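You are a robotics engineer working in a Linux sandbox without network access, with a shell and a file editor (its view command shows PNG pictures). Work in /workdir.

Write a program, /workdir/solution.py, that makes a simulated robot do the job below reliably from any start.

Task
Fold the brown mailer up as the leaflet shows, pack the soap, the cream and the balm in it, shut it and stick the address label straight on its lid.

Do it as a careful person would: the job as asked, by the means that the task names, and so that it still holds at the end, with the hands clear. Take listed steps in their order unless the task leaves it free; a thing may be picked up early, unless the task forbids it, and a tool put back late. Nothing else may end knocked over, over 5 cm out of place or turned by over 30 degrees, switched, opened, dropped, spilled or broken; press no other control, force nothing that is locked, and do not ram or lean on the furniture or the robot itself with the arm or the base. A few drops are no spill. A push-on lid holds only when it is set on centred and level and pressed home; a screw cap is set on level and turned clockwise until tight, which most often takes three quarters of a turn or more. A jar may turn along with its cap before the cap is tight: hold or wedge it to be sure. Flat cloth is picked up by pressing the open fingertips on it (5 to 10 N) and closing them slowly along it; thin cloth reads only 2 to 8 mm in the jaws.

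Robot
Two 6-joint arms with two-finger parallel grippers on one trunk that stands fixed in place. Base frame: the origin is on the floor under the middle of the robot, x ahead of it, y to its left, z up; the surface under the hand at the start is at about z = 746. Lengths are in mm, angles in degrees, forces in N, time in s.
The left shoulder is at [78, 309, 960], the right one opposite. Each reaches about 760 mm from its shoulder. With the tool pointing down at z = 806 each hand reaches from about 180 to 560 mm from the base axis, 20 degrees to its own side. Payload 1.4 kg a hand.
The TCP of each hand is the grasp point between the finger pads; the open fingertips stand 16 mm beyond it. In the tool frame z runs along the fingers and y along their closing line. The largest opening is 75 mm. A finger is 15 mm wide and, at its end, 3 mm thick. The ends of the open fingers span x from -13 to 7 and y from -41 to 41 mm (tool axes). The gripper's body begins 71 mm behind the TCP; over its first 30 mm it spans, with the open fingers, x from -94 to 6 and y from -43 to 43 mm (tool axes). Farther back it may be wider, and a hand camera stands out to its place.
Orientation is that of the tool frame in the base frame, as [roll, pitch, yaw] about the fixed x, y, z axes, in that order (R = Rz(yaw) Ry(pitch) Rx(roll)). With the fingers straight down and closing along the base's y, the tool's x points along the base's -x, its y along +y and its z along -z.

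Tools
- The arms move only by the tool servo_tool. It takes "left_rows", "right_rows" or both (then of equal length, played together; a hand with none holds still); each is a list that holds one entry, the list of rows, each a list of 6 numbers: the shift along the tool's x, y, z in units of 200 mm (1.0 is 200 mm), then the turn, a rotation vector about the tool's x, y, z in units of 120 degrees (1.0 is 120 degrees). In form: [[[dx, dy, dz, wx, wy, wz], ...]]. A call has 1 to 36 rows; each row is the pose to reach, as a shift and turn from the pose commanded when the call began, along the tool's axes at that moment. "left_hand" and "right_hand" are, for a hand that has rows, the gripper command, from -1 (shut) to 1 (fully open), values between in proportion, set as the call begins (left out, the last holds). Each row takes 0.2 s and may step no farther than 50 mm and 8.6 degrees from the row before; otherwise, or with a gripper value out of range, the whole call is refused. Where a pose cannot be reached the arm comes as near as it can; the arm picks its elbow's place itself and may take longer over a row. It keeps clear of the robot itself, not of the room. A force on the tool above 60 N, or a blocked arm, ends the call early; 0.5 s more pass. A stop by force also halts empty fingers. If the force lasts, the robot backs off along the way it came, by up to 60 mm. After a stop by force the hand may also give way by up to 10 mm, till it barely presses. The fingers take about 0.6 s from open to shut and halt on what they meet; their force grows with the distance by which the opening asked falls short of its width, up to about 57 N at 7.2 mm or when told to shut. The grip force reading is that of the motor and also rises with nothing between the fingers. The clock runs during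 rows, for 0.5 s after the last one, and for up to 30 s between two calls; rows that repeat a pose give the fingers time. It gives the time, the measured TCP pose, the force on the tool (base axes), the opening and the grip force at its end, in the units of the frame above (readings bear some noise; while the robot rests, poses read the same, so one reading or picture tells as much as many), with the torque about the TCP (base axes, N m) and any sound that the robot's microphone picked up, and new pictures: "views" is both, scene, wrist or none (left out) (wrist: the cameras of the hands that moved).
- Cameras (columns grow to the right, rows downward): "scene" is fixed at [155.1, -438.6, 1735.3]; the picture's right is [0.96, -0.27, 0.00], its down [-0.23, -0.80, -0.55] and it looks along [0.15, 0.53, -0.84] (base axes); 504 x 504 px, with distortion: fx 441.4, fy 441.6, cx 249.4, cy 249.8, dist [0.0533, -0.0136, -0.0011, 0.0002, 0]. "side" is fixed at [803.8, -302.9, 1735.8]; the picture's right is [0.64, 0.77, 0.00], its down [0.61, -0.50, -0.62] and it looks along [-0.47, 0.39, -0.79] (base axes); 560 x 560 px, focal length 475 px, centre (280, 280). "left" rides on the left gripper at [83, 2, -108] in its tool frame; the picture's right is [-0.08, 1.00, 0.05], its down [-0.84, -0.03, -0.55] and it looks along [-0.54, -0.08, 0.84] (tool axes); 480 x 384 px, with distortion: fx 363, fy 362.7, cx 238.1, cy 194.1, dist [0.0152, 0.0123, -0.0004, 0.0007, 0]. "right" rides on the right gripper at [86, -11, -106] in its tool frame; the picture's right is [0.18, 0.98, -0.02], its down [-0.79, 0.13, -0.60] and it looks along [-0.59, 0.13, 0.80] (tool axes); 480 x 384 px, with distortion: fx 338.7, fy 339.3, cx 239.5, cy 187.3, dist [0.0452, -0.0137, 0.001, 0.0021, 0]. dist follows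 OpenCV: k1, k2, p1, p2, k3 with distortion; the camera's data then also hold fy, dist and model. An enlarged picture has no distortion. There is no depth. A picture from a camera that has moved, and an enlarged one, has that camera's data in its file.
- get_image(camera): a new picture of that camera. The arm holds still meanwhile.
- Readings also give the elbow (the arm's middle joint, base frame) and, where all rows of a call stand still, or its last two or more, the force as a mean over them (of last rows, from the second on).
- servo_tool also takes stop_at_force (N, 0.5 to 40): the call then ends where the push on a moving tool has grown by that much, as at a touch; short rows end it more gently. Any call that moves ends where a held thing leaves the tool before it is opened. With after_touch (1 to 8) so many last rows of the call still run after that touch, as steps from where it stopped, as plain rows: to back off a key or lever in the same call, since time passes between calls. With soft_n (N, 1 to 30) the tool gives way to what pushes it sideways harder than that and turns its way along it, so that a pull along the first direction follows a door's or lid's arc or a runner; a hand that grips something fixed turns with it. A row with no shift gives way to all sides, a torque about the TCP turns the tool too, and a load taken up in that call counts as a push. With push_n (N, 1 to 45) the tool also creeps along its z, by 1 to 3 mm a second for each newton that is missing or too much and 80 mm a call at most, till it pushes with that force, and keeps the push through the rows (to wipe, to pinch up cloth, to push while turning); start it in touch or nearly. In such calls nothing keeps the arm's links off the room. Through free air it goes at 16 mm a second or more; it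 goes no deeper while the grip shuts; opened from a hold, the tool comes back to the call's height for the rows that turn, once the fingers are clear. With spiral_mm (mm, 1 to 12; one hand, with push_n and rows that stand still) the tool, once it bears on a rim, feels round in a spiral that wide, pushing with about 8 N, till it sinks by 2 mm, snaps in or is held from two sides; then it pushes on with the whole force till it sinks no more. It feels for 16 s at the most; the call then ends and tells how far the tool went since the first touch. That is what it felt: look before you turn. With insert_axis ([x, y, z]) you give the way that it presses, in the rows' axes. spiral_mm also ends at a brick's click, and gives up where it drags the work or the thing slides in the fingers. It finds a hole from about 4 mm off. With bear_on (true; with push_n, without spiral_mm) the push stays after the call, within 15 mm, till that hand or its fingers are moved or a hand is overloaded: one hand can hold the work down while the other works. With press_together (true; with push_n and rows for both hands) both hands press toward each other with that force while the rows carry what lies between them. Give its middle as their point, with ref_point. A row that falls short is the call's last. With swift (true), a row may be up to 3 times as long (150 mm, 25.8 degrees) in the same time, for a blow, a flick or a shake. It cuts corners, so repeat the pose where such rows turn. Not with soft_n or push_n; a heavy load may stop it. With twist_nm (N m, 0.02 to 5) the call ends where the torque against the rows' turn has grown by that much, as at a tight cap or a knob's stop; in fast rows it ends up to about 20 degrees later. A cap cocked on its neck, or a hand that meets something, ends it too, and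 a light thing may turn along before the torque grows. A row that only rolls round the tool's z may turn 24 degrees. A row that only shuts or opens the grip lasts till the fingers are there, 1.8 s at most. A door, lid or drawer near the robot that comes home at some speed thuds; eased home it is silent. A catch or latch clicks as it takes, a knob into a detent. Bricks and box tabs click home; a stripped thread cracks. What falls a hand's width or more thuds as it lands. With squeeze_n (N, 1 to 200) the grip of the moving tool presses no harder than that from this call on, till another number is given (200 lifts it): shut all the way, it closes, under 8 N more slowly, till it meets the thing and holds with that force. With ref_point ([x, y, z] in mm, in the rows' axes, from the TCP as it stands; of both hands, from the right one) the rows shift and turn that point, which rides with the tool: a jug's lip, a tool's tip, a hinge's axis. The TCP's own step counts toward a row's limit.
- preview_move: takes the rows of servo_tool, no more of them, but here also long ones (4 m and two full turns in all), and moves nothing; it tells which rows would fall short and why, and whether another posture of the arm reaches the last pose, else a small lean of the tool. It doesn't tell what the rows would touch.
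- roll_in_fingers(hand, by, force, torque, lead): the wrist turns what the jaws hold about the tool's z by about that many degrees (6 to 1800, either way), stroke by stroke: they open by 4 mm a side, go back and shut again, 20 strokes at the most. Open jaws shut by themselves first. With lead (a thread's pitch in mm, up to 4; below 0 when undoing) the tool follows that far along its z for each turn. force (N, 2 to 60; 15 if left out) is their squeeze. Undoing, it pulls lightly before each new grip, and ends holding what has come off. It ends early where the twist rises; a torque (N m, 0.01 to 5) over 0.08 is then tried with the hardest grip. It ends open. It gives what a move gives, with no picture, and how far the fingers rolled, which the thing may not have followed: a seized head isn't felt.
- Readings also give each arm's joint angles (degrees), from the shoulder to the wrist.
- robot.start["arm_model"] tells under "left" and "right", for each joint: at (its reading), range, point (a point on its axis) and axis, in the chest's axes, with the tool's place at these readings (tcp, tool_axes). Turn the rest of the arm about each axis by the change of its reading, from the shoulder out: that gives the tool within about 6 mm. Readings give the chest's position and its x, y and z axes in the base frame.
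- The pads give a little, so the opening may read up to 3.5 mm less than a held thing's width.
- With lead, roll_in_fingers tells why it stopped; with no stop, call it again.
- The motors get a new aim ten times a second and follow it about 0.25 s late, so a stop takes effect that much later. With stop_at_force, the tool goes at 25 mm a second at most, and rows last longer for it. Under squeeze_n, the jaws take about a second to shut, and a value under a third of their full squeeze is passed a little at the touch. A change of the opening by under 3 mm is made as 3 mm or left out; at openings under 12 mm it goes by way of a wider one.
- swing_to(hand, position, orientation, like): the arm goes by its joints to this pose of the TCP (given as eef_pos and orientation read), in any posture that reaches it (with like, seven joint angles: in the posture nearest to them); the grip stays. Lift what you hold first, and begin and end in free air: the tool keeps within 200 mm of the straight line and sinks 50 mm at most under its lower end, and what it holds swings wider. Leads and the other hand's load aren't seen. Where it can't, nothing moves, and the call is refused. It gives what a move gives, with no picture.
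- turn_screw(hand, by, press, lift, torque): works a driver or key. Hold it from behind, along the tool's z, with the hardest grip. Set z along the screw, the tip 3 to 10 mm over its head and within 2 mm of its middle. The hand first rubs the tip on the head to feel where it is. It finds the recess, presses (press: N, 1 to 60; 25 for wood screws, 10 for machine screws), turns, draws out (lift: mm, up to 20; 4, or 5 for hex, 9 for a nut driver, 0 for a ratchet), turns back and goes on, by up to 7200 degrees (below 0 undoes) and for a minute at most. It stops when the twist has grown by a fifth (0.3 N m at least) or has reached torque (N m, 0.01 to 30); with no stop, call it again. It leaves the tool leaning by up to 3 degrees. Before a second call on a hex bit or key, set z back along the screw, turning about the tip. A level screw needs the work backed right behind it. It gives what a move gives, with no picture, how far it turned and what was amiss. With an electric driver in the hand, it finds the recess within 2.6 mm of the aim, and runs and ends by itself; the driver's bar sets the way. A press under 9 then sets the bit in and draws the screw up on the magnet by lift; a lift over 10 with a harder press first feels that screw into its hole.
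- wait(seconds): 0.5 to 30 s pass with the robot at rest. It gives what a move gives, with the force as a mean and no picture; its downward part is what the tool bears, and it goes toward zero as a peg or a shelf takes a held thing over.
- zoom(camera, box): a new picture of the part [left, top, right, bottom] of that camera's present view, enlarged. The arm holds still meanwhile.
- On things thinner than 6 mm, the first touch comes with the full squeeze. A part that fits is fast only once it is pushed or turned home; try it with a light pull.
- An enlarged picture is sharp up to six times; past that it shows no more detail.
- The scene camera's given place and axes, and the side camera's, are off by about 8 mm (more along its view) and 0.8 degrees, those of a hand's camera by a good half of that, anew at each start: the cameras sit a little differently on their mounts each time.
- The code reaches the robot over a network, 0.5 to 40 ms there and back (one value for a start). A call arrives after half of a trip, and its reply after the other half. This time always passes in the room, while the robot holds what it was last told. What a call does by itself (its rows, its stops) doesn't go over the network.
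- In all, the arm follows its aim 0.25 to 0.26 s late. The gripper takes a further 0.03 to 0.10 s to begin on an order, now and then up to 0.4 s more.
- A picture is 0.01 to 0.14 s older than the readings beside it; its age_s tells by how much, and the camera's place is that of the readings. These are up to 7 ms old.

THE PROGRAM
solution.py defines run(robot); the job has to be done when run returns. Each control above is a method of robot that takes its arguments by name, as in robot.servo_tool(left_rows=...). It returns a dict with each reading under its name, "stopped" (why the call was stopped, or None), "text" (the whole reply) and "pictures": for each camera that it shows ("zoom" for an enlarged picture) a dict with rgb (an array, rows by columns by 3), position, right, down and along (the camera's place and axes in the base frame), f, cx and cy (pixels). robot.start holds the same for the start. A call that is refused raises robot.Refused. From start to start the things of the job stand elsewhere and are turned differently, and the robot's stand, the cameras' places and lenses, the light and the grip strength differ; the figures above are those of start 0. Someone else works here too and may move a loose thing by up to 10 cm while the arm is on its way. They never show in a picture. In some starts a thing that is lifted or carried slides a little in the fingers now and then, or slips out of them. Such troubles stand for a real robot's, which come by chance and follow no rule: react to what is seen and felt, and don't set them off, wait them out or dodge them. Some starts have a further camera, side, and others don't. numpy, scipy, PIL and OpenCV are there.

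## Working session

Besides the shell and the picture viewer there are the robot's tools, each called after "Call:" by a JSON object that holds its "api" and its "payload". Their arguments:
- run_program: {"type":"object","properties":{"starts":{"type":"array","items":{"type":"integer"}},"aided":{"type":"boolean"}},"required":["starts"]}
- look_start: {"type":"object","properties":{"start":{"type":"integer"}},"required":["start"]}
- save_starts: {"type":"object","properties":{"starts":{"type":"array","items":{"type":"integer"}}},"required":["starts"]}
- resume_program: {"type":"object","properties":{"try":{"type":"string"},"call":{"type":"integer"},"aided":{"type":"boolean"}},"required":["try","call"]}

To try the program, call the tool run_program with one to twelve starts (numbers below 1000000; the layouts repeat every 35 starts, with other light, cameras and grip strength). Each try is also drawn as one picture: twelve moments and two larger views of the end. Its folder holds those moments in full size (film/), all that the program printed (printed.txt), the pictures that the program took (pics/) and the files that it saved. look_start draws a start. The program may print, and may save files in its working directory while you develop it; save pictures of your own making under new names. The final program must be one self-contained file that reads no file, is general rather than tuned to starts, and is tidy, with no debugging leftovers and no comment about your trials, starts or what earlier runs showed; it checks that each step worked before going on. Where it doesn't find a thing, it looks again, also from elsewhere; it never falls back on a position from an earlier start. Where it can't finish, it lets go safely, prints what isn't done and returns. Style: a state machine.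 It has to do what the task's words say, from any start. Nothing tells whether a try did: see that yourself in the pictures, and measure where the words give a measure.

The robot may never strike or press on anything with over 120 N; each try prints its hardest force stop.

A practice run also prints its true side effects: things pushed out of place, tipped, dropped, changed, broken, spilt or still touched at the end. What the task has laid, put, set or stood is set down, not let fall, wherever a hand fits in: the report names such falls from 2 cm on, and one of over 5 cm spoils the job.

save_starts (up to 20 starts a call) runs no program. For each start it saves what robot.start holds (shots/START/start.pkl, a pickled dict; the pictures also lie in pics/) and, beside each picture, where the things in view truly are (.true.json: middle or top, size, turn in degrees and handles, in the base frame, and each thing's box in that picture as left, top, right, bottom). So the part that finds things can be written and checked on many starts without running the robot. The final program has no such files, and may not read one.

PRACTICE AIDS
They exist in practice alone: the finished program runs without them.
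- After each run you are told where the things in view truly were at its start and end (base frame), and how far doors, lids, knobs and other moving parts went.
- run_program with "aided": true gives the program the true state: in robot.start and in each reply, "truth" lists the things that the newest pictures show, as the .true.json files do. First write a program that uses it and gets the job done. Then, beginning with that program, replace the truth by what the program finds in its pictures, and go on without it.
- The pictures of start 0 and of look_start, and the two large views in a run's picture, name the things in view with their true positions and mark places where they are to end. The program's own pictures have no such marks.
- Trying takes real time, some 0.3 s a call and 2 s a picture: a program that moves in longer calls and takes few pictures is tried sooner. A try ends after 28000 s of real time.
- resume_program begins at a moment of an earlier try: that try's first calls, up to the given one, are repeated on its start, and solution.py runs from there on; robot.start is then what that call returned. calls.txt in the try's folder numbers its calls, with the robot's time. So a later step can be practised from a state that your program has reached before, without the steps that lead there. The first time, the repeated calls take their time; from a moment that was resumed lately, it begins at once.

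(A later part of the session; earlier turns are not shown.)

```bash
cd /workdir && cat > tools/roll.py <<'EOF'
import sys,glob,re
for d in sorted(sum((glob.glob('/workdir/runs/%s*'%p) for p in sys.argv[1:]),[])):
    try: L=open(d+'/notes.txt').read().split('\n')
    except: continue
    cur={}; out=None
    for l in L:
        for k,v in re.findall(r'(?<![a-zA-Z])((?:[LR]back |[LR]front )?[A-Za-z]+)=(-?\d+)',l): cur[k]=v
        if 'CHECKPOINT' in l:
            if out and len(out)>1: print(' '.join(out)[:330])
            out=[d[-12:-9]+d[-3:]+' '+l.split()[5][0]] if 'roll' in l else None
            if out: s=l.split()[5][0].upper()
        elif out is not None:
            m=re.search(r'\] (over|shut|sheared|press) . at .*err \[([^\]]*)\] F \[([^\]]*)\] w ([\d.]+)',l)
            if m: out.append('%s%.1f(%s,%s)'%(m[1][0] if m[1]!='sheared' else 'X',float(m[4]),cur.get(s+'top'),cur.get(s+'inner'))+(' b%s f%s'%(cur.get('back'),cur.get('front')) if m[1]=='over' else ''))
            if 'click' in l and 'FAIL' not in l: out.append('C'*l.count('click'))
            if 'FAILURE' in l: out.append('FAIL')
EOF
python3 tools/roll.py 078 079 080 082
```

```text
080176 l o62.2(98,26) b89 f91 s16.5(84,82) X11.8(70,107) s9.1(70,109) CC p9.2(81,100)
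080176 r o61.7(99,30) b89 f91 s9.0(70,110) CC p9.2(82,98)
080178 l o61.7(86,32) b85 f83 s15.2(74,96) X10.8(70,109) FAIL
080178 l o61.7(49,67) b91 f91 s0.0(51,61) FAIL
080179 l o61.8(96,30) b88 f90 s8.6(72,108) CC p9.2(81,100)
080179 r o62.1(99,29) b88 f89 s8.6(72,109) CC p9.2(81,100)
080180 l o61.4(99,26) b88 f90 s19.2(87,78) X13.8(74,99) s13.1(71,102) X9.6(71,109) s8.6(71,109) CC p9.3(83,98)
080180 r o61.4(98,24) b88 f90 s18.6(86,79) X13.4(73,99) s12.8(71,103) X9.6(68,112) s14.1(72,99) X9.6(70,110) s14.1(72,99) X9.9(69,111) s14.1(72,100) X9.6(68,112) s13.8(72,100) X9.6(68,112) s14.1(72,100) X9.9(70,110) s8.6(78,102) CC p9.3(86,95)
080181 l o61.7(99,21) b88 f90 s8.4(70,110) CC p9.2(82,99)
080181 r o62.2(99,21) b88 f90 s8.6(70,110) CC p9.2(83,98)
080182 l o61.8(99,26) b87 f90 s8.7(69,111) CC p9.3(81,99)
080182 r o62.7(99,30) b87 f90 s8.4(70,110) CC p9.3(80,100)
080183 l o62.1(94,20) b88 f90 s17.1(80,87) X11.2(70,108) s8.7(79,102) CC p9.1(83,97)
080183 r o62.1(96,16) b88 f90 s18.4(88,76) X12.9(73,100) s8.6(73,106) CC p9.3(82,98)
082184 l o61.8(98,27) b88 f90 s17.7(87,78) X12.5(72,103) s8.4(72,110) CC p9.3(80,100)
082184 r o62.1(99,28) b88 f88 s9.6(70,109) p9.9(70,109) s8.4(72,109) CC p9.3(81,100)
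082185 l o61.9(95,34) b86 f88 s18.7(84,81) X13.6(73,100) s12.9(71,103) X9.5(71,111) s13.9(71,101) X9.9(68,112) s13.9(72,100) X10.5(70,109) s9.5(70,109) CC p9.2(81,100)
082185 r o62.6(95,21) b88 f88 s17.3(83,83) X12.9(73,100) s12.2(71,103) X10.2(68,112) s13.6(72,99) X10.5(69,110) s13.3(72,100) X10.5(70,110) s13.6(73,98) X10.5(70,110) s8.8(70,110) CC p9.2(84,96)
082187 l o61.7(99,29) b87 f90 s19.8(87,76) X13.9(74,98) s13.3(72,101) X10.1(69,110) s14.0(74,97) X10.3(69,110) s13.3(73,99) X10.1(68,111) s13.7(73,99) X10.1(68,112) s12.8(71,102) X10.3(68,111) s13.1(72,101) X10.3(68,112) s13.3(72,100) X10.3(68,111) s12.4(71,102) X10.1(68,111) FAIL
082187 l o62.6(47,70) b92 f90 s51.5(-4,118) X38.9(-17,129) s36.9(-10,124) X34.2(-19,131) s32.6(-9,124) X28.4(-21,135) s28.8(-7,125) X24.5(-18,136) s27.4(-6,130) X22.0(-20,144) s23.9(-7,137) X19.8(-23,151) s22.7(-10,143) X18.4(-24,156) s18.9(-7,149) X15.7(2,145) s11.5(35,132) p11.3(48,125) FAIL
082188 l o62.2(98,30) b89 f91 s17.4(87,78) X12.5(72,102) s11.1(70,106) X9.9(68,112) s8.5(68,112) p9.2(79,101) s8.5(79,101) CC p9.2(79,101)
082188 r o62.2(99,28) b87 f89 s16.2(83,84) X12.2(71,104) s10.6(69,107) X9.7(67,113) s8.7(73,107) CC p9.2(80,101)
082190 l o62.3(89,27) b88 f90 s8.4(68,112) CC p9.2(81,99)
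082190 r o62.3(98,23) b88 f90 s8.5(73,107) CC p9.2(81,99)
082192 l o61.7(98,27) b89 f90 s18.9(91,72) X13.9(75,97) s13.3(72,100) X10.5(69,111) s13.9(73,98) X10.8(69,110) s14.3(74,97) X10.8(69,110) s13.9(74,97) X10.8(70,109) s8.7(70,112) CC p9.3(81,100)
082192 r o62.3(99,30) b86 f88 s17.1(80,89) X12.4(71,104) s9.6(71,109) p9.3(71,110) s8.4(73,107) CC p9.3(80,100)
082193 l o61.7(99,27) b88 f91 s18.1(86,80) X12.8(72,101) s8.4(70,110) CC p9.2(81,99)
082193 r o61.7(94,28) b88 f91 s13.4(71,102) X10.5(71,109) s8.4(75,105) CC p9.2(80,101)
082194 l o61.8(98,19) b88 f89 s8.6(71,109) CC p9.2(83,97)
082194 r o62.3(98,22) b88 f89 s8.6(69,111) CC p9.2(82,98)
082195 l o62.4(90,31) b84 f87 s18.2(83,82) X13.4(74,99) s12.7(71,102) X9.5(68,112) s12.5(70,103) X9.7(67,113) s12.9(71,102) X9.7(67,113) s12.5(70,104) X9.5(67,113) s13.2(71,102) X9.7(67,113) s12.5(70,104) X9.5(67,113) s13.2(71,102) X9.5(67,113) s13.2(71,102) X9.7(68,112) FAIL
082195 l o61.9(32,87) b88 f90 s0.0(55,62) FAIL
```

```bash
cd /workdir && cat tools/build.py tools/bm; python3 - <<'EOF'
import sys; sys.path.insert(0,'/workdir/tools')
from ed import *
sub('i_sides','''        if outer + roll < 180:
''','''        if roll < 90:
''')
sub('i_sides','''            self.go(hand, shifted(astride(lean, 75, 85, 6), 28 * crease[:3, 1]), 75, [shifted(astride(lean, 75, 45, 6), 22 * crease[:3, 1])])
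''','''            # A flap that has been rolled before is lifted by its outer wall, or its edge would come down on the ears.
            first, *arc = [fork(crease, s, 75, 96 - a, -s * lean * a / 90, *(polar(56, a) + (MID, 0)))
                           for a in np.linspace(outer - 14, 90, 5)]
            self.go(hand, backed(first, 25), 75, [first, *arc], 40)
            self.rig.line(hand, [astride(lean, 60, 56, 8)] * 2, grip=60)
''')
between('i_sides','''        for attempt in range(9):''','''            if self.rig.heard.count("click") > 1:''','''        for attempt in range(9):
            self.rig.play({hand: [astride(lean, 9, palm + 8, 0)] * 5}, {hand: 0}, squeeze_n=200)
            st(self, "shut", hand)  # TRACE
            if arm.opening < 6:
                raise Failure(f"the {hand} wall is not in the fingers")
            if arm.opening > 9.4:
                # The tabs scrape on the bottom: rolling the shut hand outward lifts the inner wall.
                self.rig.line(hand, [astride(lean, 14, palm + 12, 9)] * 3)
                st(self, "sheared", hand)  # TRACE
                if arm.opening < 11.5 + 0.3 * attempt:
                    self.rig.line(hand, [astride(lean, 9, palm + 8, 0)] * 3)
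                    st(self, "shut", hand)  # TRACE
            if arm.opening < 9.8 + 0.3 * attempt and self.rig.heard.count("click") < 2:
                # The tabs stand on the bottom: with a slack grip the palm presses them into their slots.
                self.rig.grip(hand, 0, squeeze_n=9)
                self.shove(hand, [astride(lean, 9, palm + k, 0) for k in (0, 0, 0, 0, 9, 9, 9)],
                           [-min(12 + 2 * attempt, 24) * k * EZ for k in (1, 1, 1, 1, 0, 0, 0)], 30)
                st(self, "press", hand)  # TRACE
''')
EOF
sed -n '/for attempt in range(9)/,/did not click/p' src/i_sides.py | tail -8; tools/nn 082_start189 'CHECKPOINT tip' 22 220;  tools/nn 082_start191 'CHECKPOINT tip' 36 220
```

```text
"""build.py exp/NAME.py [checkpoint.pkl] -> solution.py (development build)"""
import sys,glob,base64,zlib
parts=[open(f).read() for f in sorted(glob.glob('/workdir/src/[a-z]_*.py'))]
s='\n'.join(l for p in parts for l in p.split('\n') if not l.endswith('# DEV'))
ck=base64.b64encode(zlib.compress(open(sys.argv[2],'rb').read())).decode() if len(sys.argv)>2 else ''
s+='\nCHECKPOINT = %r\n'%ck+open(sys.argv[1]).read()
compile(s,'solution.py','exec')
open('/workdir/solution.py','w').write(s)
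#!/bin/sh
# build + mock: tools/bm exp runs/../ck.pkl [start]
cd /workdir; python3 tools/build.py exp/$1.py ${2:+runs/$2} && timeout 200 python3 tools/mock.py ${3:-31} | cut -c1-440 | grep -v " at \[\|^ *[~^]*$" | tail -${4:-14}
                           [-min(12 + 2 * attempt, 24) * k * EZ for k in (1, 1, 1, 1, 0, 0, 0)], 30)
                st(self, "press", hand)  # TRACE
            if self.rig.heard.count("click") > 1:
                break
            self.rig.grip(hand, 26, squeeze_n=200)
        if "click" not in self.rig.heard:
            self.angles.update({f"{hand} outer": 80, f"{hand} top": 75, f"{hand} inner": 55})
            raise Failure(f"the tabs of the {hand} wall did not click home")
81 == tip 
81 folding place [1.4 420. -90.]
87 rubbed l at [-3.3 207.1 53.2] err [-1.3 4. -6.2] F [-3.9 5.1 1.2] w 50.0 Linner=16 Ltop=34
88 rubbed l at [-3.4 206.9 53.4] err [-1.4 3.8 -6.] F [-0. 4.1 1.5] w 50.0 
91 set l at [-3.6 238.6 2.6] err [-1.6 2.1 1.3] F [-1.5 0.5 4.] w 49.5 Linner=3 Ltop=13
92 wedged l at [-3.8 217. 4.7] err [-1.8 -5.5 1.8] F [-0.2 0. -0.1] w 49.8 
93 under l at [20.4 183.9 35.4] err [-1.4 2.1 -2.] F [-6.6 0.4 0.8] w 49.8 Linner=6 Louter=4 Ltop=18
94 gripped l at [20.7 189.2 26.3] err [-1.1 -7.8 -2.] F [-3.6 -2.3 -0.4] w 2.0 Linner=10 Louter=6 Ltop=22 box[400, -78, 749] yaw-1
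99 swung l at [-46.6 195.5 88.7] err [1.2 -1.5 4.9] F [2.5 0.8 2.7] w 2.0 Lfront ear=-3 Louter=8 Router=3 box[370, -70, 802] yaw0 tilt64 front=63
108 released l at [6.9 244.9 99.2] err [0.4 -0.2 -0.2] F [0.3 -0.3 -1.6] w 30.0 Linner=4 Louter=3 Ltop=15 box[392, -68, 769] yaw3 tilt20 front=20
112 look [-5.2 12.3 -0.6] 92%/3 bottom 20(99) Ltop 19(15) 2s
112 == prop 
118 !! {'stopped': 'stopped in row 16 (right hand): the force on the tool passed its limit at 60 N (the readings are from after the stop); the commanded pose is now the measured one'}
120 FAILURE a move of the left hand ended early ['state_prop', 'raise_back', 'shove', 'play']
129 == prop Router=0 box[340, -100, 749] yaw19 front=28
133 lost 0.20
137 sought [361.1 -112.2] 18.44
141 look [-54.4 -34.4 16.6] 87%/3 bottom 0(99) front 28(99) back 32(99) 12s
141 == back Lfront ear=0 Louter=0 back=32
145 back l at [16.9 42.7 32.6] err [-1.7 4.7 -7.2] F [2.5 0.3 0.3] w 0.0 back=102 box[309, -110, 749] yaw28 lid=2
157 back l at [83.8 72.4 83.2] err [-2.1 0.4 -1.3] F [-3.7 1.1 2.4] w 0.0 back=52 box[305, -111, 749] yaw29
161 lost 0.24
93 == tip 
93 folding place [7.1 370. 20.]
99 rubbed l at [-4.7 185.1 51.6] err [-2.7 -18. -4.7] F [-1.9 0.1 -1.2] w 50.6 box[361, 20, 757] yaw2
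103 rubbed l at [-4.9 199.8 51.7] err [-2.9 -3.3 -4.7] F [0.6 2.2 -0.8] w 50.6 Linner=14 Louter=17 Ltop=15 box[361, 17, 757] yaw2
104 rubbed l at [-4.8 199.8 51.7] err [-2.8 -3.3 -4.7] F [-0.8 2.8 -0.2] w 50.6 
107 set l at [-5.3 236.4 -0.4] err [-3.3 -0.1 -1.7] F [2.1 1.7 2.8] w 50.4 Linner=-0 Louter=2 Ltop=-1
108 wedged l at [-4.7 218.7 1.4] err [-2.7 -3.8 1.4] F [-1.4 0.4 -0.3] w 50.6 Louter=4
109 under l at [14.6 192.4 33.7] err [-3.2 9.5 -4.6] F [-5.2 0.3 0.9] w 50.6 Linner=2 Louter=9 Ltop=2 box[367, 14, 757] yaw-2
110 gripped l at [16.5 191.1 29.6] err [-1.4 -6.9 0.3] F [0.5 -2.4 0.2] w 2.1 Linner=21 Louter=4 Ltop=13 box[367, 15, 757] yaw-2
115 swung l at [-48. 196.1 75.7] err [-11.4 -1.9 -2.7] F [1.5 -0.5 -2.4] w 2.1 Linner=14 Louter=20 Ltop=7 box[347, 24, 801] yaw1 tilt49 front=48
124 released l at [14. 242.7 103.] err [0.7 -0.5 2.5] F [2.1 2.1 -1.5] w 29.9 Linner=9 Louter=6 Ltop=2 Router=3 box[406, 28, 772] yaw14 tilt15 front=15
128 look [12.2 7.2 -1.7] 90%/3 bottom 15(99) Ltop 15(11) WRONG Ltop 15/2 2s
128 == prop 
134 raised l at [42.9 79.1 91.6] err [-7.8 1.1 -3.6] F [2.3 2. -2.4] w 0.0 Router=1 back=11 box[406, 21, 757] yaw6 front=20
138 let go l at [130.8 78.5 59.9] err [2. 0.5 -1.3] F [-1.4 -1.6 0.8] w 0.0 box[406, 21, 759] yaw6 tilt2
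142 look [-2. -7.4 -7.8] 93%/3 bottom -0(99) front 21(99) back 10(99) WRONG Ltop 14/2 2s
148 look [0.3 -1.2 -0.5] 90%/3 bottom 10(99) front 1(99) WRONG Ltop 14/2 2s
154 raised l at [52.2 78.6 91.] err [0.9 0.6 -4.1] F [5. 1.4 -1.1] w 0.0 Lback ear=-2 Llid wing=4 Louter=3 back=99 box[405, 11, 757] yaw1 front=18 lid=3
158 let go l at [128. 77.7 58.4] err [-1.5 -0.3 -1.8] F [-0.8 -1.2 0.3] w 0.0 Lback ear=0 Llid wing=2 back=51 lid=1
162 look [-2.2 -9. -4.5] 92%/3 bottom 1(99) front 16(99) back 50(99) WRONG Ltop 15/2 2s
162 == back 
162 q[15 47 87 50 83 25] margin 38 plate 137 table 19 mate 239 right back ear 1 boxes [37, 155, 62, 40, 13, 546, 501, 460, 432]
166 back l at [11.1 42.9 32.] err [-7.1 4.9 -8.8] F [-2.6 2.9 0.4] w 0.0 Lback ear=-2 Rback ear=-12 back=114 box[373, 5, 757] yaw9 lid=4
178 back l at [87.9 73.4 83.8] err [-1.1 1.4 -0.9] F [-5.9 -1.8 1.8] w 0.0 Lback ear=0 back=60 box[367, 5, 757] yaw10 lid=-0
182 lost 0.22
185 sought [371.3 1.5] 10.08
189 look [-37.4 -6.1 8.9] 89%/3 back 59(99) LbackE -0(10) RbackE -9(21) 9s
190 !! {'left hand out of reach, approached as far as the arm can': "row 12 (row 12: the arm would meet the robot's body; short by 13.0 mm and 2.0 degrees)"}
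192 !! {'left hand out of reach, approached as far as the arm can': "row 1 (row 1: the arm would meet the robot's body; short by 9.0 mm and 2.0 degrees)"}
193 FAILURE a move of the left hand ended early ['state_back', 'set_back', 'go', 'play']
201 == back box[368, 5, 757] yaw10
205 look [0.5 0. 0.2] 90%/3 Ltop 22(41) Rtop 10(39) Rinner -7(30) 5s
209 back l at [13.4 40.7 38.6] err [-4.6 2.7 -0.3] F [4.2 1.1 2.1] w 0.0 Lback ear=-3 back=138 box[363, 4, 757] yaw11 lid=1
221 back l at [79.5 71.5 82.6] err [0.2 -0.5 -3.5] F [-3.4 -1.3 1.7] w 0.0 Lback ear=-2 Rback ear=-9 back=84 box[359, 3, 757] yaw12
225 look [-9.2 -2. 1.] 93%/3 back 83(99) LbackE -2(55) Rtop 0(17) Rinner 0(26) 3s
225 == front 
```

```bash
cd /workdir && grep -n "hold \|plan " runs/082_start189/notes.txt | head -8 | cut -c1-200; python3 tools/calls.py 082_start189 113 129 right | cut -c1-200; python3 tools/calls.py 082_start189 113 129 left | cut -c1-200;  python3 tools/q.py 082_start189 115 119 right; python3 tools/show.py 082_start189 -c 3 -s 420 -n 121 141
```

```text
54:[81 119s] hold right -90/22/162 0.00
61:[94 146s] hold right -98/44/-108 0.04
63:[104 169s] hold right -90/22/162 0.02
67:[112 180s] plan left ['99/66/-162', '99/66/-162', '93/77/-162', '81/77/-162', '81/77/-162', '74/66/-162', '74/66/-162'] [0.  0.  0.4 0.7 0.6 0.4 0.4]
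68:[113 188s] hold right -115/44/-54 0.00
76:[141 235s] hold right -50/20/130 0.00
77:[143 244s] plan left ['68/88/144', '68/88/144', '62/66/144', '55/55/126', '49/44/126', '42/33/126', '60/22/126', '60/11/126'] [0.9 0.6 0.4 0.3 0.3 0.2 0.2 0.2]
94:[168 296s] plan left ['28/55/-162', '28/55/-162', '28/55/-162', '33/44/-162', '42/33/-162', '60/22/-162', '60/11/-162'] [0.  0.3 0.2 0.2 0.2 0.2 0.2]
113 servo r at [-85 -60   5] goal [-83 -58   4] w 0.0 g 38 F [ 1 -1 16] -89/22/162 box[392, -68, 770] yaw2 tilt22 front=22  
114 servo r at [-84 -58   7] goal [-83 -58   4] w 0.0 g 37 F [-2 -2  1] -89/22/162 Louter=1 box[392, -68, 771] yaw2 tilt22  
115 servo r at [-83 -58  19] goal [-83 -58  18] w 0.0 g 37 F [ 0  0 -2] -90/22/162 Router=1 box[395, -70, 772] yaw1 tilt16 front=27  
116 servo r at [-7 30 20] goal [-15  25   6] w 0.0 g 37 F [-4 -3 10] -116/46/-53 Lback ear=4 Llid wing=3 back=7 box[403, -65, 764] yaw-1 tilt15  
117 servo r at [-14  26  11] goal [-15  25   6] w 0.0 g 37 F [ 0  1 18] -115/45/-54 Lback ear=7 Llid wing=5 Louter=3 Router=3 back=14 box[403, -65, 761] yaw-1 tilt12  
118 servo r at [-9 34 16] goal [-15  25   6] w 0.0 g 37 F [-1 -1  5] -115/47/-52 Lback ear=1 Llid wing=1 Louter=0 back=39 box[340, -96, 749] yaw18 tilt0  stopped in row 16 (right hand): the force on t
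119 servo r at [-34  13   4] goal [-15  25   6] w 0.0 g 36 F [ 0  1 13] -113/41/-55 back=35 box[329, -106, 749] yaw19 tilt0  
120 swing r at [-35  13   3] goal [-15  25   6] w 0.0 g 37 F [ 0  1 14] -113/41/-55   
123 servo r at [-35  13   3] goal [-15  25   6] w 0.0 g 37 F [ 0  1 14] -113/41/-55   
124 servo r at [-35  13   3] goal [-15  25   6] w 0.0 g 37 F [ 0  0 14] -113/41/-55 Router=0 back=33  
125 servo r at [-35  13   3] goal [-15  25   6] w 0.0 g 37 F [ 0  0 14] -113/41/-55   
126 servo r at [-19  24   7] goal [-15  25   6] w 0.0 g 37 F [-3 -2 11] -114/43/-55 box[342, -99, 749] yaw19 tilt0  
127 servo r at [-22  21  10] goal [-15  25  20] w 0.0 g 37 F [ 0  0 -2] -113/41/-55 box[341, -100, 749] yaw19 tilt0  
128 servo r at [-13  25  17] goal [-15  25  20] w 26.0 g 0 F [ 1  0 -1] -115/44/-55 box[340, -100, 749] yaw19 tilt0  
129 servo r at [-171 -353  225] goal [-167 -354  214] w 0.0 g 41 F [-2  1 -2] 100/6/141   
113 servo l at [129  81  54] goal [130  78  59] w 0.0 g 40 F [-3  0  0] 93/77/-161 box[392, -68, 770] yaw2 tilt22 front=22  
114 servo l at [129  81  54] goal [130  78  59] w 0.0 g 41 F [ 1  0 -2] 93/77/-161 Louter=1 box[392, -68, 771] yaw2 tilt22  
115 servo l at [129  81  54] goal [130  78  59] w 0.0 g 40 F [ 2  0 -2] 93/77/-161 Router=1 box[395, -70, 772] yaw1 tilt16 front=27  
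116 servo l at [133  82  52] goal [130  78  59] w 0.0 g 40 F [ 2  2 -2] 94/76/-160 Lback ear=4 Llid wing=3 back=7 box[403, -65, 764] yaw-1 tilt15  
117 servo l at [133  82  51] goal [130  78  59] w 0.0 g 40 F [ 0  2 -3] 94/76/-160 Lback ear=7 Llid wing=5 Louter=3 Router=3 back=14 box[403, -65, 761] yaw-1 tilt12  
118 servo l at [83 86 70] goal [51 78 95] w 0.0 g 40 F [-2  0  1] 76/61/-163 Lback ear=1 Llid wing=1 Louter=0 back=39 box[340, -96, 749] yaw18 tilt0  stopped in row 16 (right hand): the force on the t
119 servo l at [82 87 71] goal [82 86 70] w 0.0 g 40 F [-2 -1  0] 76/61/-162 back=35 box[329, -106, 749] yaw19 tilt0  
120 swing l at [83 87 70] goal [81 86 71] w 0.0 g 40 F [-3  1  0] 76/61/-162   
123 servo l at [83 86 69] goal [81 86 71] w 26.0 g 0 F [2 0 0] 77/61/-163   
124 servo l at [-124  505  215] goal [-124  509  215] w 26.0 g 0 F [-1 -2 -2] -145/8/-146 Router=0 back=33  
125 servo l at [-124  506  215] goal [-124  509  215] w 0.0 g 41 F [ 0 -1 -1] -145/8/-146   
126 servo l at [-124  506  215] goal [-124  509  215] w 0.0 g 41 F [ 0 -1 -1] -145/8/-146 box[342, -99, 749] yaw19 tilt0  
127 servo l at [-124  506  215] goal [-124  509  215] w 0.0 g 41 F [-1 -1  0] -145/8/-146 box[341, -100, 749] yaw19 tilt0  
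128 servo l at [-124  506  215] goal [-124  509  215] w 0.0 g 40 F [ 0  0 -1] -145/8/-146 box[340, -100, 749] yaw19 tilt0  
129 servo l at [-124  506  215] goal [-124  509  215] w 0.0 g 41 F [ 0  0 -1] -145/8/-146   
115 servo r [ 17.4  27.2 126.7  18.8  67.2  32.2] w0.0 [415.4 -80.9]
116 servo r [ 35.6  28.2 142.6 -34.9  66.6 -86.1] w0.0 [415.4 -80.9]
117 servo r [ 35.8  29.1 143.1 -34.9  66.6 -85.8] w0.0 [415.4 -80.9]
118 servo r [ 35.8  29.7 143.  -37.5  65.5 -86.8] w0.0 [415.4 -80.9]
119 servo r [ 35.9  26.8 144.9 -29.7  66.8 -85.4] w0.0 [415.4 -80.9]
/workdir/runs/082_start189 10
```

View /workdir/view/a.png

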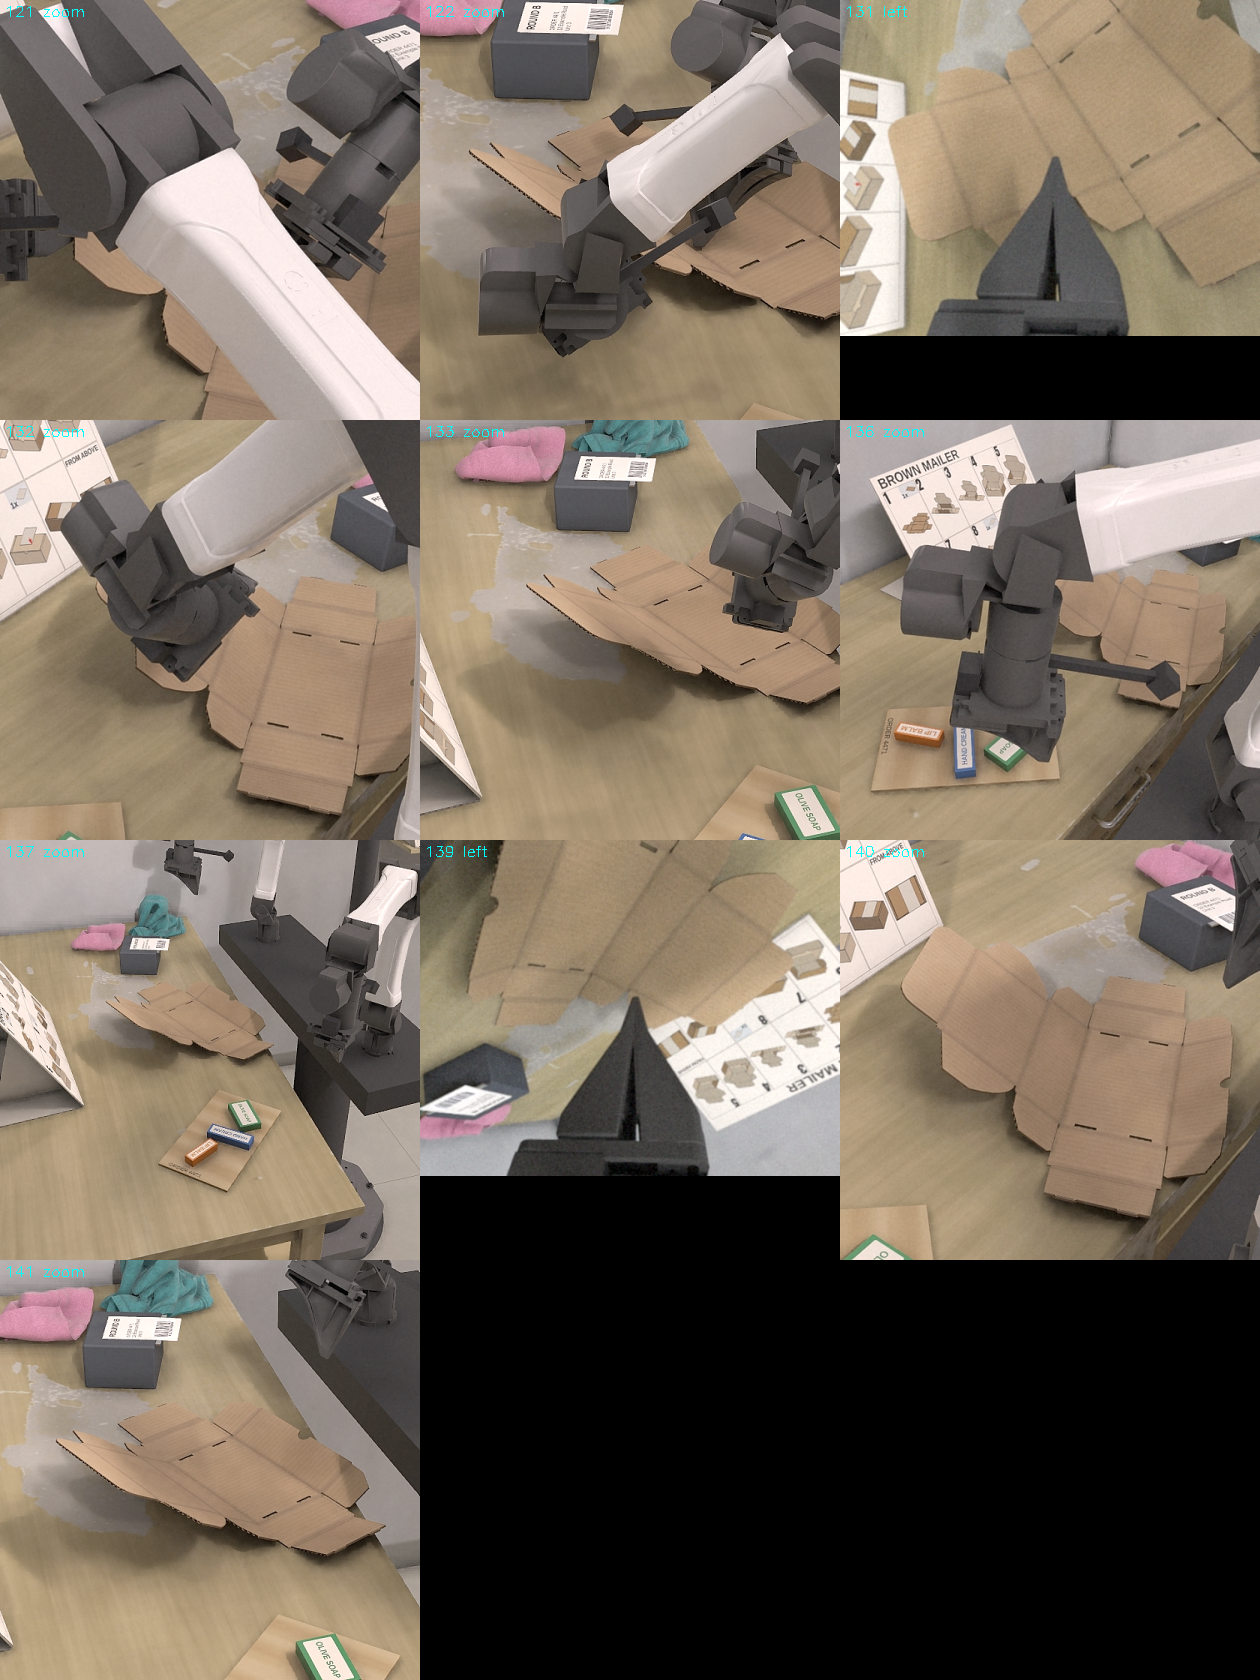

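```bash
cd /workdir; for r in runs/082_* runs/080_*; do grep -h -m1 "\] back l at" $r/notes.txt | cut -c1-190; done
```

```text
[138 235s] back l at [ 8.8 51.1 48.1] err [-10.   13.1   8.2] F [ 6.7 -0.1  6.4] w 0.00 TRUE Lback ear=-4 Rback ear=-4 back=139 lid=4
[142 251s] back l at [ 9.9 46.  45.2] err [-8.4  8.   5.4] F [5.5 1.5 4.9] w 0.00 TRUE Lback ear=-6 Rback ear=-6 Router=-0 back=140 lid=3
[162 280s] back l at [ 8.1 51.7 44.9] err [-10.2  13.7   5.1] F [1.  3.7 6.4] w 0.00 TRUE Lback ear=-9 Rback ear=-9 back=141
[145 251s] back l at [12.5 48.2 45.6] err [-5.8 10.2  5. ] F [4.9 0.9 4.1] w 0.00 TRUE Lback ear=-3 Rback ear=-4 back=138 box[428, -30, 757] yaw4 tilt0
[145 263s] back l at [16.9 42.7 32.6] err [-1.7  4.7 -7.2] F [2.5 0.3 0.3] w 0.00 TRUE back=102 box[309, -110, 749] yaw28 tilt0 lid=2
[139 244s] back l at [17.3 40.4 44.7] err [-1.2  2.4  5.2] F [ 9.5 -3.4  3.7] w 0.00 TRUE back=136 box[453, -33, 758] yaw2 tilt0
[166 296s] back l at [11.1 42.9 32. ] err [-7.1  4.9 -8.8] F [-2.6  2.9  0.4] w 0.00 TRUE Lback ear=-2 Rback ear=-12 back=114 box[373, 5, 757] yaw9 tilt0 lid=4
[141 248s] back l at [14.8 44.4 42.8] err [-3.6  6.4  3. ] F [-3.3  4.4  4.8] w 0.00 TRUE Lback ear=-4 Rback ear=-4 Router=-0 back=138
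[143 248s] back l at [11.8 47.4 46.5] err [-6.5  9.4  5.9] F [7.9 0.4 4.8] w 0.00 TRUE Lback ear=-4 Rback ear=-4 back=139 lid=2
[144 254s] back l at [15.8 42.7 45.6] err [-2.5  4.7  4.9] F [2.5 0.6 4.9] w 0.00 TRUE Lback ear=-2 Rback ear=-3 Router=-0 back=137 box[382, -63, 749] yaw3 tilt0 lid=2
[143 250s] back l at [15.9 40.9 42.1] err [-2.6  2.9  1.9] F [3.9 1.6 4.4] w 0.00 TRUE Lback ear=-4 Rback ear=-4 back=138 box[419, 59, 758] yaw18 tilt0 lid=2
[140 250s] back l at [ 5.8 53.8 48.3] err [-12.3  15.8   8.2] F [2.3 4.  6.9] w 0.00 TRUE Lback ear=-3 Rback ear=-3 back=138 box[396, -3, 761] yaw10 tilt0 lid=8
[138 255s] back l at [13.6 43.9 45.2] err [-5.2  5.9  5.4] F [2.5 2.6 4.4] w 0.00 TRUE Lback ear=-5 Rback ear=-5 Router=0 back=139 lid=2
[139 241s] back l at [ 7.7 50.2 48.2] err [-10.7  12.2   7.6] F [-1.7  4.9  6.6] w 0.00 TRUE Router=-0 back=138 box[430, 10, 757] yaw10 tilt0 lid=4
[139 241s] back l at [16.9 41.5 45.4] err [-1.6  3.5  5.2] F [3.5 0.9 6.5] w 0.00 TRUE Lback ear=-5 Rback ear=-5 Router=-0 back=138
[137 241s] back l at [14.7 43.7 44.7] err [-4.1  5.7  4.9] F [2.9 1.2 6.9] w 0.00 TRUE Lback ear=-2 Louter=-0 Rback ear=-3 Router=-0 back=137
[139 235s] back l at [11.3 49.2 43.8] err [-7.6 11.2  4.3] F [2.6 1.8 5.7] w 0.00 TRUE Rback ear=-2 Router=-0 back=137 box[383, -11, 744] yaw10 tilt0
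[149 271s] back l at [16.4 40.3 44.6] err [-2.   2.3  4.1] F [ 6.7 -3.3  4.3] w 0.00 TRUE Lback ear=-3 Rback ear=-3 Router=-0 back=137
```

```bash
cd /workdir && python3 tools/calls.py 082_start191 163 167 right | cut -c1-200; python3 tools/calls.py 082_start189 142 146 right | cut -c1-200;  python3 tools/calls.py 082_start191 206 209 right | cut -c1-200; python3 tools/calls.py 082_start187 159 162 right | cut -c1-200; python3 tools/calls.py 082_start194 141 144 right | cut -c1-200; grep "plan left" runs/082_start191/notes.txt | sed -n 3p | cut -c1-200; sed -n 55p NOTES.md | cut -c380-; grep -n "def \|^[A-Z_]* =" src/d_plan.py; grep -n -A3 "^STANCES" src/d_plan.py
```

```text
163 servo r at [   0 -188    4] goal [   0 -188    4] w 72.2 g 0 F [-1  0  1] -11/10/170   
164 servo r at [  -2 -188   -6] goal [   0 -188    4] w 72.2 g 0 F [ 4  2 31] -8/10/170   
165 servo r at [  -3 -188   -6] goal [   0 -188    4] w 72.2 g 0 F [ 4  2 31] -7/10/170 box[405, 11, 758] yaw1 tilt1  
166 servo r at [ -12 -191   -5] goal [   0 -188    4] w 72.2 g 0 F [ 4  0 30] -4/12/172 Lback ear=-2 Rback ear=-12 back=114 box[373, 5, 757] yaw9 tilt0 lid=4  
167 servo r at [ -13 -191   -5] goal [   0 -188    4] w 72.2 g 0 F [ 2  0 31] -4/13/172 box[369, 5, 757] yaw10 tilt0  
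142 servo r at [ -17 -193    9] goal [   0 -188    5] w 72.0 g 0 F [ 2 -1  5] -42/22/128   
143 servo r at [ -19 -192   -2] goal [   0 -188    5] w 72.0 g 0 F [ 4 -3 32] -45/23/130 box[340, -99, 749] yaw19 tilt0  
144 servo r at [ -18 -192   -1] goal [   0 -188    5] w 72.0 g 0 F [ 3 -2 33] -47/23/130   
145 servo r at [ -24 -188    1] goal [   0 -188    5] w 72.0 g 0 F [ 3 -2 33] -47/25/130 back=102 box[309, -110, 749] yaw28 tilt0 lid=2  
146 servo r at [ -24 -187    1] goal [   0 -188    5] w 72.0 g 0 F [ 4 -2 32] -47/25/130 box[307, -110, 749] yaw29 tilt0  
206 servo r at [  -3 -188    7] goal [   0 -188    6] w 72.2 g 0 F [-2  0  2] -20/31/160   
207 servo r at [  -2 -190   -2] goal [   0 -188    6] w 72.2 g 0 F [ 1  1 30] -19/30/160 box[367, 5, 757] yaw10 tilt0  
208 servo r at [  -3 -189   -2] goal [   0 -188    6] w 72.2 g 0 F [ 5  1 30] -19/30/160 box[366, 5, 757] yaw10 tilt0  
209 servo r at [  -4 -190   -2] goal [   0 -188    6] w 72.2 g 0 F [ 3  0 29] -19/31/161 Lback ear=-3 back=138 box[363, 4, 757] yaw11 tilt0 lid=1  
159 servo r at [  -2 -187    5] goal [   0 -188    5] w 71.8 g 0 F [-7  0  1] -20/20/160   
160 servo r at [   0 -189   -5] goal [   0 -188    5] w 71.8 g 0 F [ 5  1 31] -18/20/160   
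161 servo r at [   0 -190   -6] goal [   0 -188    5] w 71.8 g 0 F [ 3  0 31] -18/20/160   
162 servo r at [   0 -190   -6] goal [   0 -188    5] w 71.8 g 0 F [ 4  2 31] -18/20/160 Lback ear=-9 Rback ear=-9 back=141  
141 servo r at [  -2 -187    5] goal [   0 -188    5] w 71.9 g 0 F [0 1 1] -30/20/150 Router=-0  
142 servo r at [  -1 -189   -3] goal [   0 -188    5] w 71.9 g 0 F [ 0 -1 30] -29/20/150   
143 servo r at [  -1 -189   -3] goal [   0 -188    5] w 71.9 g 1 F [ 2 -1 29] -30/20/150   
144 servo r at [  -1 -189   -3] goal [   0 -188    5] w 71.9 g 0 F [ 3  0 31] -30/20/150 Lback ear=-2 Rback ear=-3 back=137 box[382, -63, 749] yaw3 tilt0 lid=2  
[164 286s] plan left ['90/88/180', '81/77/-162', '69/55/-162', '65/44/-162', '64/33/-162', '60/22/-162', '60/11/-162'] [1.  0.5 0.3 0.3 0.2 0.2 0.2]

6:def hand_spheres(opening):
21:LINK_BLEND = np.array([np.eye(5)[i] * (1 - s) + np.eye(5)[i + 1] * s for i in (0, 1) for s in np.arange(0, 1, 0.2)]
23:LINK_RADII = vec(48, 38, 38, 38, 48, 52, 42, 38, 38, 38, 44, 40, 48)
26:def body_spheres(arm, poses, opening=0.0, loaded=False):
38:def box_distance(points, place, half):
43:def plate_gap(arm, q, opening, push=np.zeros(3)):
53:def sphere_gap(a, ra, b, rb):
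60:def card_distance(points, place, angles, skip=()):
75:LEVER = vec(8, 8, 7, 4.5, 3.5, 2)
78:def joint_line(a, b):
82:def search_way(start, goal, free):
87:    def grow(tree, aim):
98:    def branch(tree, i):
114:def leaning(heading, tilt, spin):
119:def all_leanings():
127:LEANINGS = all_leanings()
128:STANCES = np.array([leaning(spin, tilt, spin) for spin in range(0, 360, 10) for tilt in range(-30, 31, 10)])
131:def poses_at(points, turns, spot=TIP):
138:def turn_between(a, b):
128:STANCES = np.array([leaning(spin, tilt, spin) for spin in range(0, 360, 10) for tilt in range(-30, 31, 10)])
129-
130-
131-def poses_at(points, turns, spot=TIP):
```

```bash
cd /workdir && export OMP_NUM_THREADS=1; cat tools/mm; python3 - <<'EOF'
import sys; sys.path.insert(0,'/workdir/tools')
from ed import *
sub('f_moves','''        self.go(hand, shifted(pose, (20 + raised) * EZ), opening, [pose], 40)
        self.holds[hand] = "flap" if outboard else "face"
''','''        self.go(hand, shifted(pose, (20 + raised) * EZ), opening, [shifted(pose, 0.7 * raised * EZ)], 40)
        self.holds[hand] = "flap" if outboard else "face"
        self.shove(hand, [pose], [-force / 2 * EZ], 20)
''')
sub('f_moves','''    def slide(self, nook, outward, places):
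        """Close two fingertips in on the mailer, at this point and its opposite, and slide it through these places."""''',
'''    def slide(self, nook, outward, places, opposite=(-1, -1, 1)):
        """Close two fingertips in on the mailer, at this point and its opposite, and slide it through these places."""''')
sub('f_moves','''            middle = stages[len(stages) // 2][:3, :3]
''','''            middle, flip = stages[len(stages) // 2][:3, :3], np.maximum(opposite, s)
''')
sub('f_moves','* (s, s, 1))','* flip)')
sub('f_moves','(0.5 if down else 2.5) * s * p[:3, :3] @ unit(outward)','(0.5 if down else 2.5) * p[:3, :3] @ unit(flip * outward)')
sub('f_moves','s * stages[i][:3, :3] @ outward','stages[i][:3, :3] @ (flip * outward)')
sub('h_walls','self.hold("right", -15, [25], 26','self.hold("right", 12, [25], 26')
sub('h_walls','''        stops = [self.behind("lid", (144, 72), {"back": a}, 9 * (a == now)) for a in steps]
''','''        # A push high on the lid is light, and does not drag the blank round the hand that holds it.
        stops = [self.behind("lid", (np.interp(a, (85, 118), (190, 148)), 60), {"back": a}, 9 * (a == now)) for a in steps]
''')
sub('n_job','''    def state_back(self):
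        if self.angles["back"] > 80:
            return "front",
''','''    def push_off(self):
        """If the blank has slipped toward the robot, push it back by the front edges of its side flaps."""
        goal = turned_for_folding(*self.folding_place()[:2, 3])
        way, yaw = min(goal[0, 3], 410) - self.place[0, 3], heading_of(self.place)
        if way < 25:
            return
        self.release("right")
        turn = np.clip(heading_of(goal) - yaw, -way / 4, way / 4)
        self.slide(vec(-DEPTH - 6, 185, 0), -14 * EX, [placed(*self.place[:2, 3] + (way, 0), yaw + turn)], (1, -1, 1))
        self.park("right")
        self.look("left", "back", "left back ear", "left front ear")

    def state_back(self):
        self.push_off()
        if self.angles["back"] > 80:
            return "front",
''')
EOF
sed -i 's/^ck=.*/ck=" ".join(base64.b64encode(zlib.compress(open(f,"rb").read())).decode() for f in sys.argv[2:])/' tools/build.py
python3 - <<'EOF'
import sys; sys.path.insert(0,'/workdir/tools')
from ed import *
sub('z_dev','''        DEV['calls'], d = pickle.loads(zlib.decompress(base64.b64decode(CHECKPOINT)))
''','''        DEV['calls'], d = min((pickle.loads(zlib.decompress(base64.b64decode(c))) for c in CHECKPOINT.split()),
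            key=lambda c: sum(np.abs(a[1]['q'] - np.array(robot.start[h + '_joint angles'])[JOINTS]).sum() for h, a in c[1]['rig'][1]['arms'].items()))
''')
EOF
python3 tools/build.py exp/job.py; for n in 0 3 16 20 22 25 28 34; do echo $n; timeout 200 python3 tools/mock.py $n | grep -A4 "CHECKPOINT prop\|CHECKPOINT back" | grep "plan\|hold\|FAIL" | cut -c1-200; done
```

```text
#!/bin/sh
# mock several starts, show only trouble
cd /workdir; python3 tools/build.py exp/${X:-job}.py
echo "$@" | tr ' ' '\n' | OMP_NUM_THREADS=1 xargs -P2 -I{} sh -c 'timeout 250 python3 tools/mock.py {} > /tmp/mm_{}.txt 2>&1'
for n in "$@"; do awk -v n=$n '/CHECKPOINT/{s=$5" "$6" "$7} /folding place/{fp=$0; sub(/.*place/,"",fp)} /FAILURE|Error|no view| q\[/{l=$0; sub(/^[^\]]*\] /,"",l); print "   ",s,":",l} END{print n,fp,"->",s}' /tmp/mm_$n.txt | sed 's/TRUE//; s/  */ /g' | cut -c1-190; done
0
[57 104s] plan left ['87/66/180', '87/66/180', '81/77/180', '81/77/180', '70/77/162', '62/66/162', '62/66/162'] [0.  0.  0.5 0.7 0.4 0.4 0.4]
[58 109s] hold right -131/44/-72 0.06
[70 129s] hold right -80/30/100 0.28
[73 137s] plan left ['74/66/-162', '69/55/-162', '69/55/-162', '65/44/-162', '64/33/-162', '60/22/-162', '60/11/-162'] [0.5 0.6 0.3 0.3 0.2 0.2 0.2]
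3
[56 100s] plan left ['87/66/-162', '87/66/-162', '81/77/-162', '81/77/-162', '81/77/-162', '70/77/-162', '70/77/-162'] [0.  0.  0.5 0.7 0.6 0.4 0.4]
[57 105s] hold right -131/44/-72 0.07
[69 125s] hold right -180/0/140 0.55
[72 132s] plan left ['74/66/-162', '70/77/-162', '62/66/-162', '65/44/-162', '64/33/-162', '60/22/-162', '60/11/-162'] [0.5 0.4 0.3 0.3 0.2 0.2 0.2]
16
[57 101s] plan left ['87/66/180', '87/66/180', '81/77/180', '81/77/180', '70/77/180', '62/66/180', '62/66/180'] [0.  0.  0.4 0.7 0.4 0.4 0.3]
[58 106s] hold right -131/44/-72 0.00
[70 130s] hold right -30/10/150 0.39
[73 136s] plan left ['81/77/-162', '70/77/-162', '62/66/-162', '65/44/-162', '64/33/-162', '60/22/-162', '60/11/-162'] [0.5 0.5 0.3 0.3 0.2 0.2 0.2]
20
[60 110s] plan left ['87/66/180', '87/66/180', '81/77/180', '81/77/180', '70/77/162', '62/66/162', '62/66/162'] [0.  0.  0.4 0.7 0.4 0.4 0.4]
[61 115s] hold right -131/44/-72 0.03
[73 135s] hold right -100/30/80 0.28
[76 143s] plan left ['74/66/-162', '69/55/-162', '69/55/-162', '65/44/-162', '64/33/-162', '60/22/-162', '60/11/-162'] [0.5 0.6 0.3 0.3 0.2 0.2 0.2]
22
[59 103s] plan left ['87/66/-162', '87/66/-162', '81/77/-162', '81/77/-162', '70/77/-162', '62/66/-162', '62/66/-162'] [0.  0.  0.5 0.7 0.5 0.4 0.3]
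[60 107s] hold right -131/44/-72 0.08
[72 131s] hold right -180/0/140 0.55
[75 136s] plan left ['74/66/-162', '69/55/-162', '69/55/-162', '65/44/-162', '64/33/-162', '60/22/-162', '60/11/-162'] [0.5 0.6 0.3 0.3 0.2 0.2 0.2]
25
[56 102s] plan left ['87/66/-162', '87/66/-162', '81/77/-162', '81/77/-162', '70/77/-162', '62/66/-162', '62/66/-162'] [0.  0.  0.5 0.7 0.5 0.4 0.3]
[57 106s] hold right -131/44/-72 0.08
[69 126s] hold right -80/20/100 0.37
[72 135s] plan left ['74/66/-162', '69/55/-162', '69/55/-162', '65/44/-162', '64/33/-162', '60/22/-162', '60/11/-162'] [0.5 0.6 0.3 0.3 0.2 0.2 0.2]
28
[58 100s] plan left ['87/66/-162', '87/66/-162', '81/77/-162', '81/77/-162', '81/77/-162', '70/77/-162', '70/77/-162'] [0.  0.  0.5 0.7 0.6 0.4 0.4]
[59 104s] hold right -131/44/-72 0.10
[71 124s] hold right -180/0/130 0.77
[74 131s] plan left ['74/66/-162', '69/55/-162', '69/55/-162', '65/44/-162', '64/33/-162', '60/22/-162', '60/11/-162'] [0.5 0.6 0.3 0.3 0.2 0.2 0.2]
34
[57 102s] plan left ['87/66/-162', '87/66/-162', '81/77/-162', '81/77/-162', '70/77/-162', '70/77/-162', '70/77/-162'] [0.  0.  0.5 0.7 0.6 0.4 0.4]
[58 106s] hold right -131/44/-72 0.08
[70 126s] hold right -90/30/90 0.28
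[73 134s] plan left ['74/66/-162', '70/77/-162', '62/66/-162', '65/44/-162', '64/33/-162', '60/22/-162', '60/11/-162'] [0.5 0.4 0.3 0.3 0.2 0.2 0.2]
```

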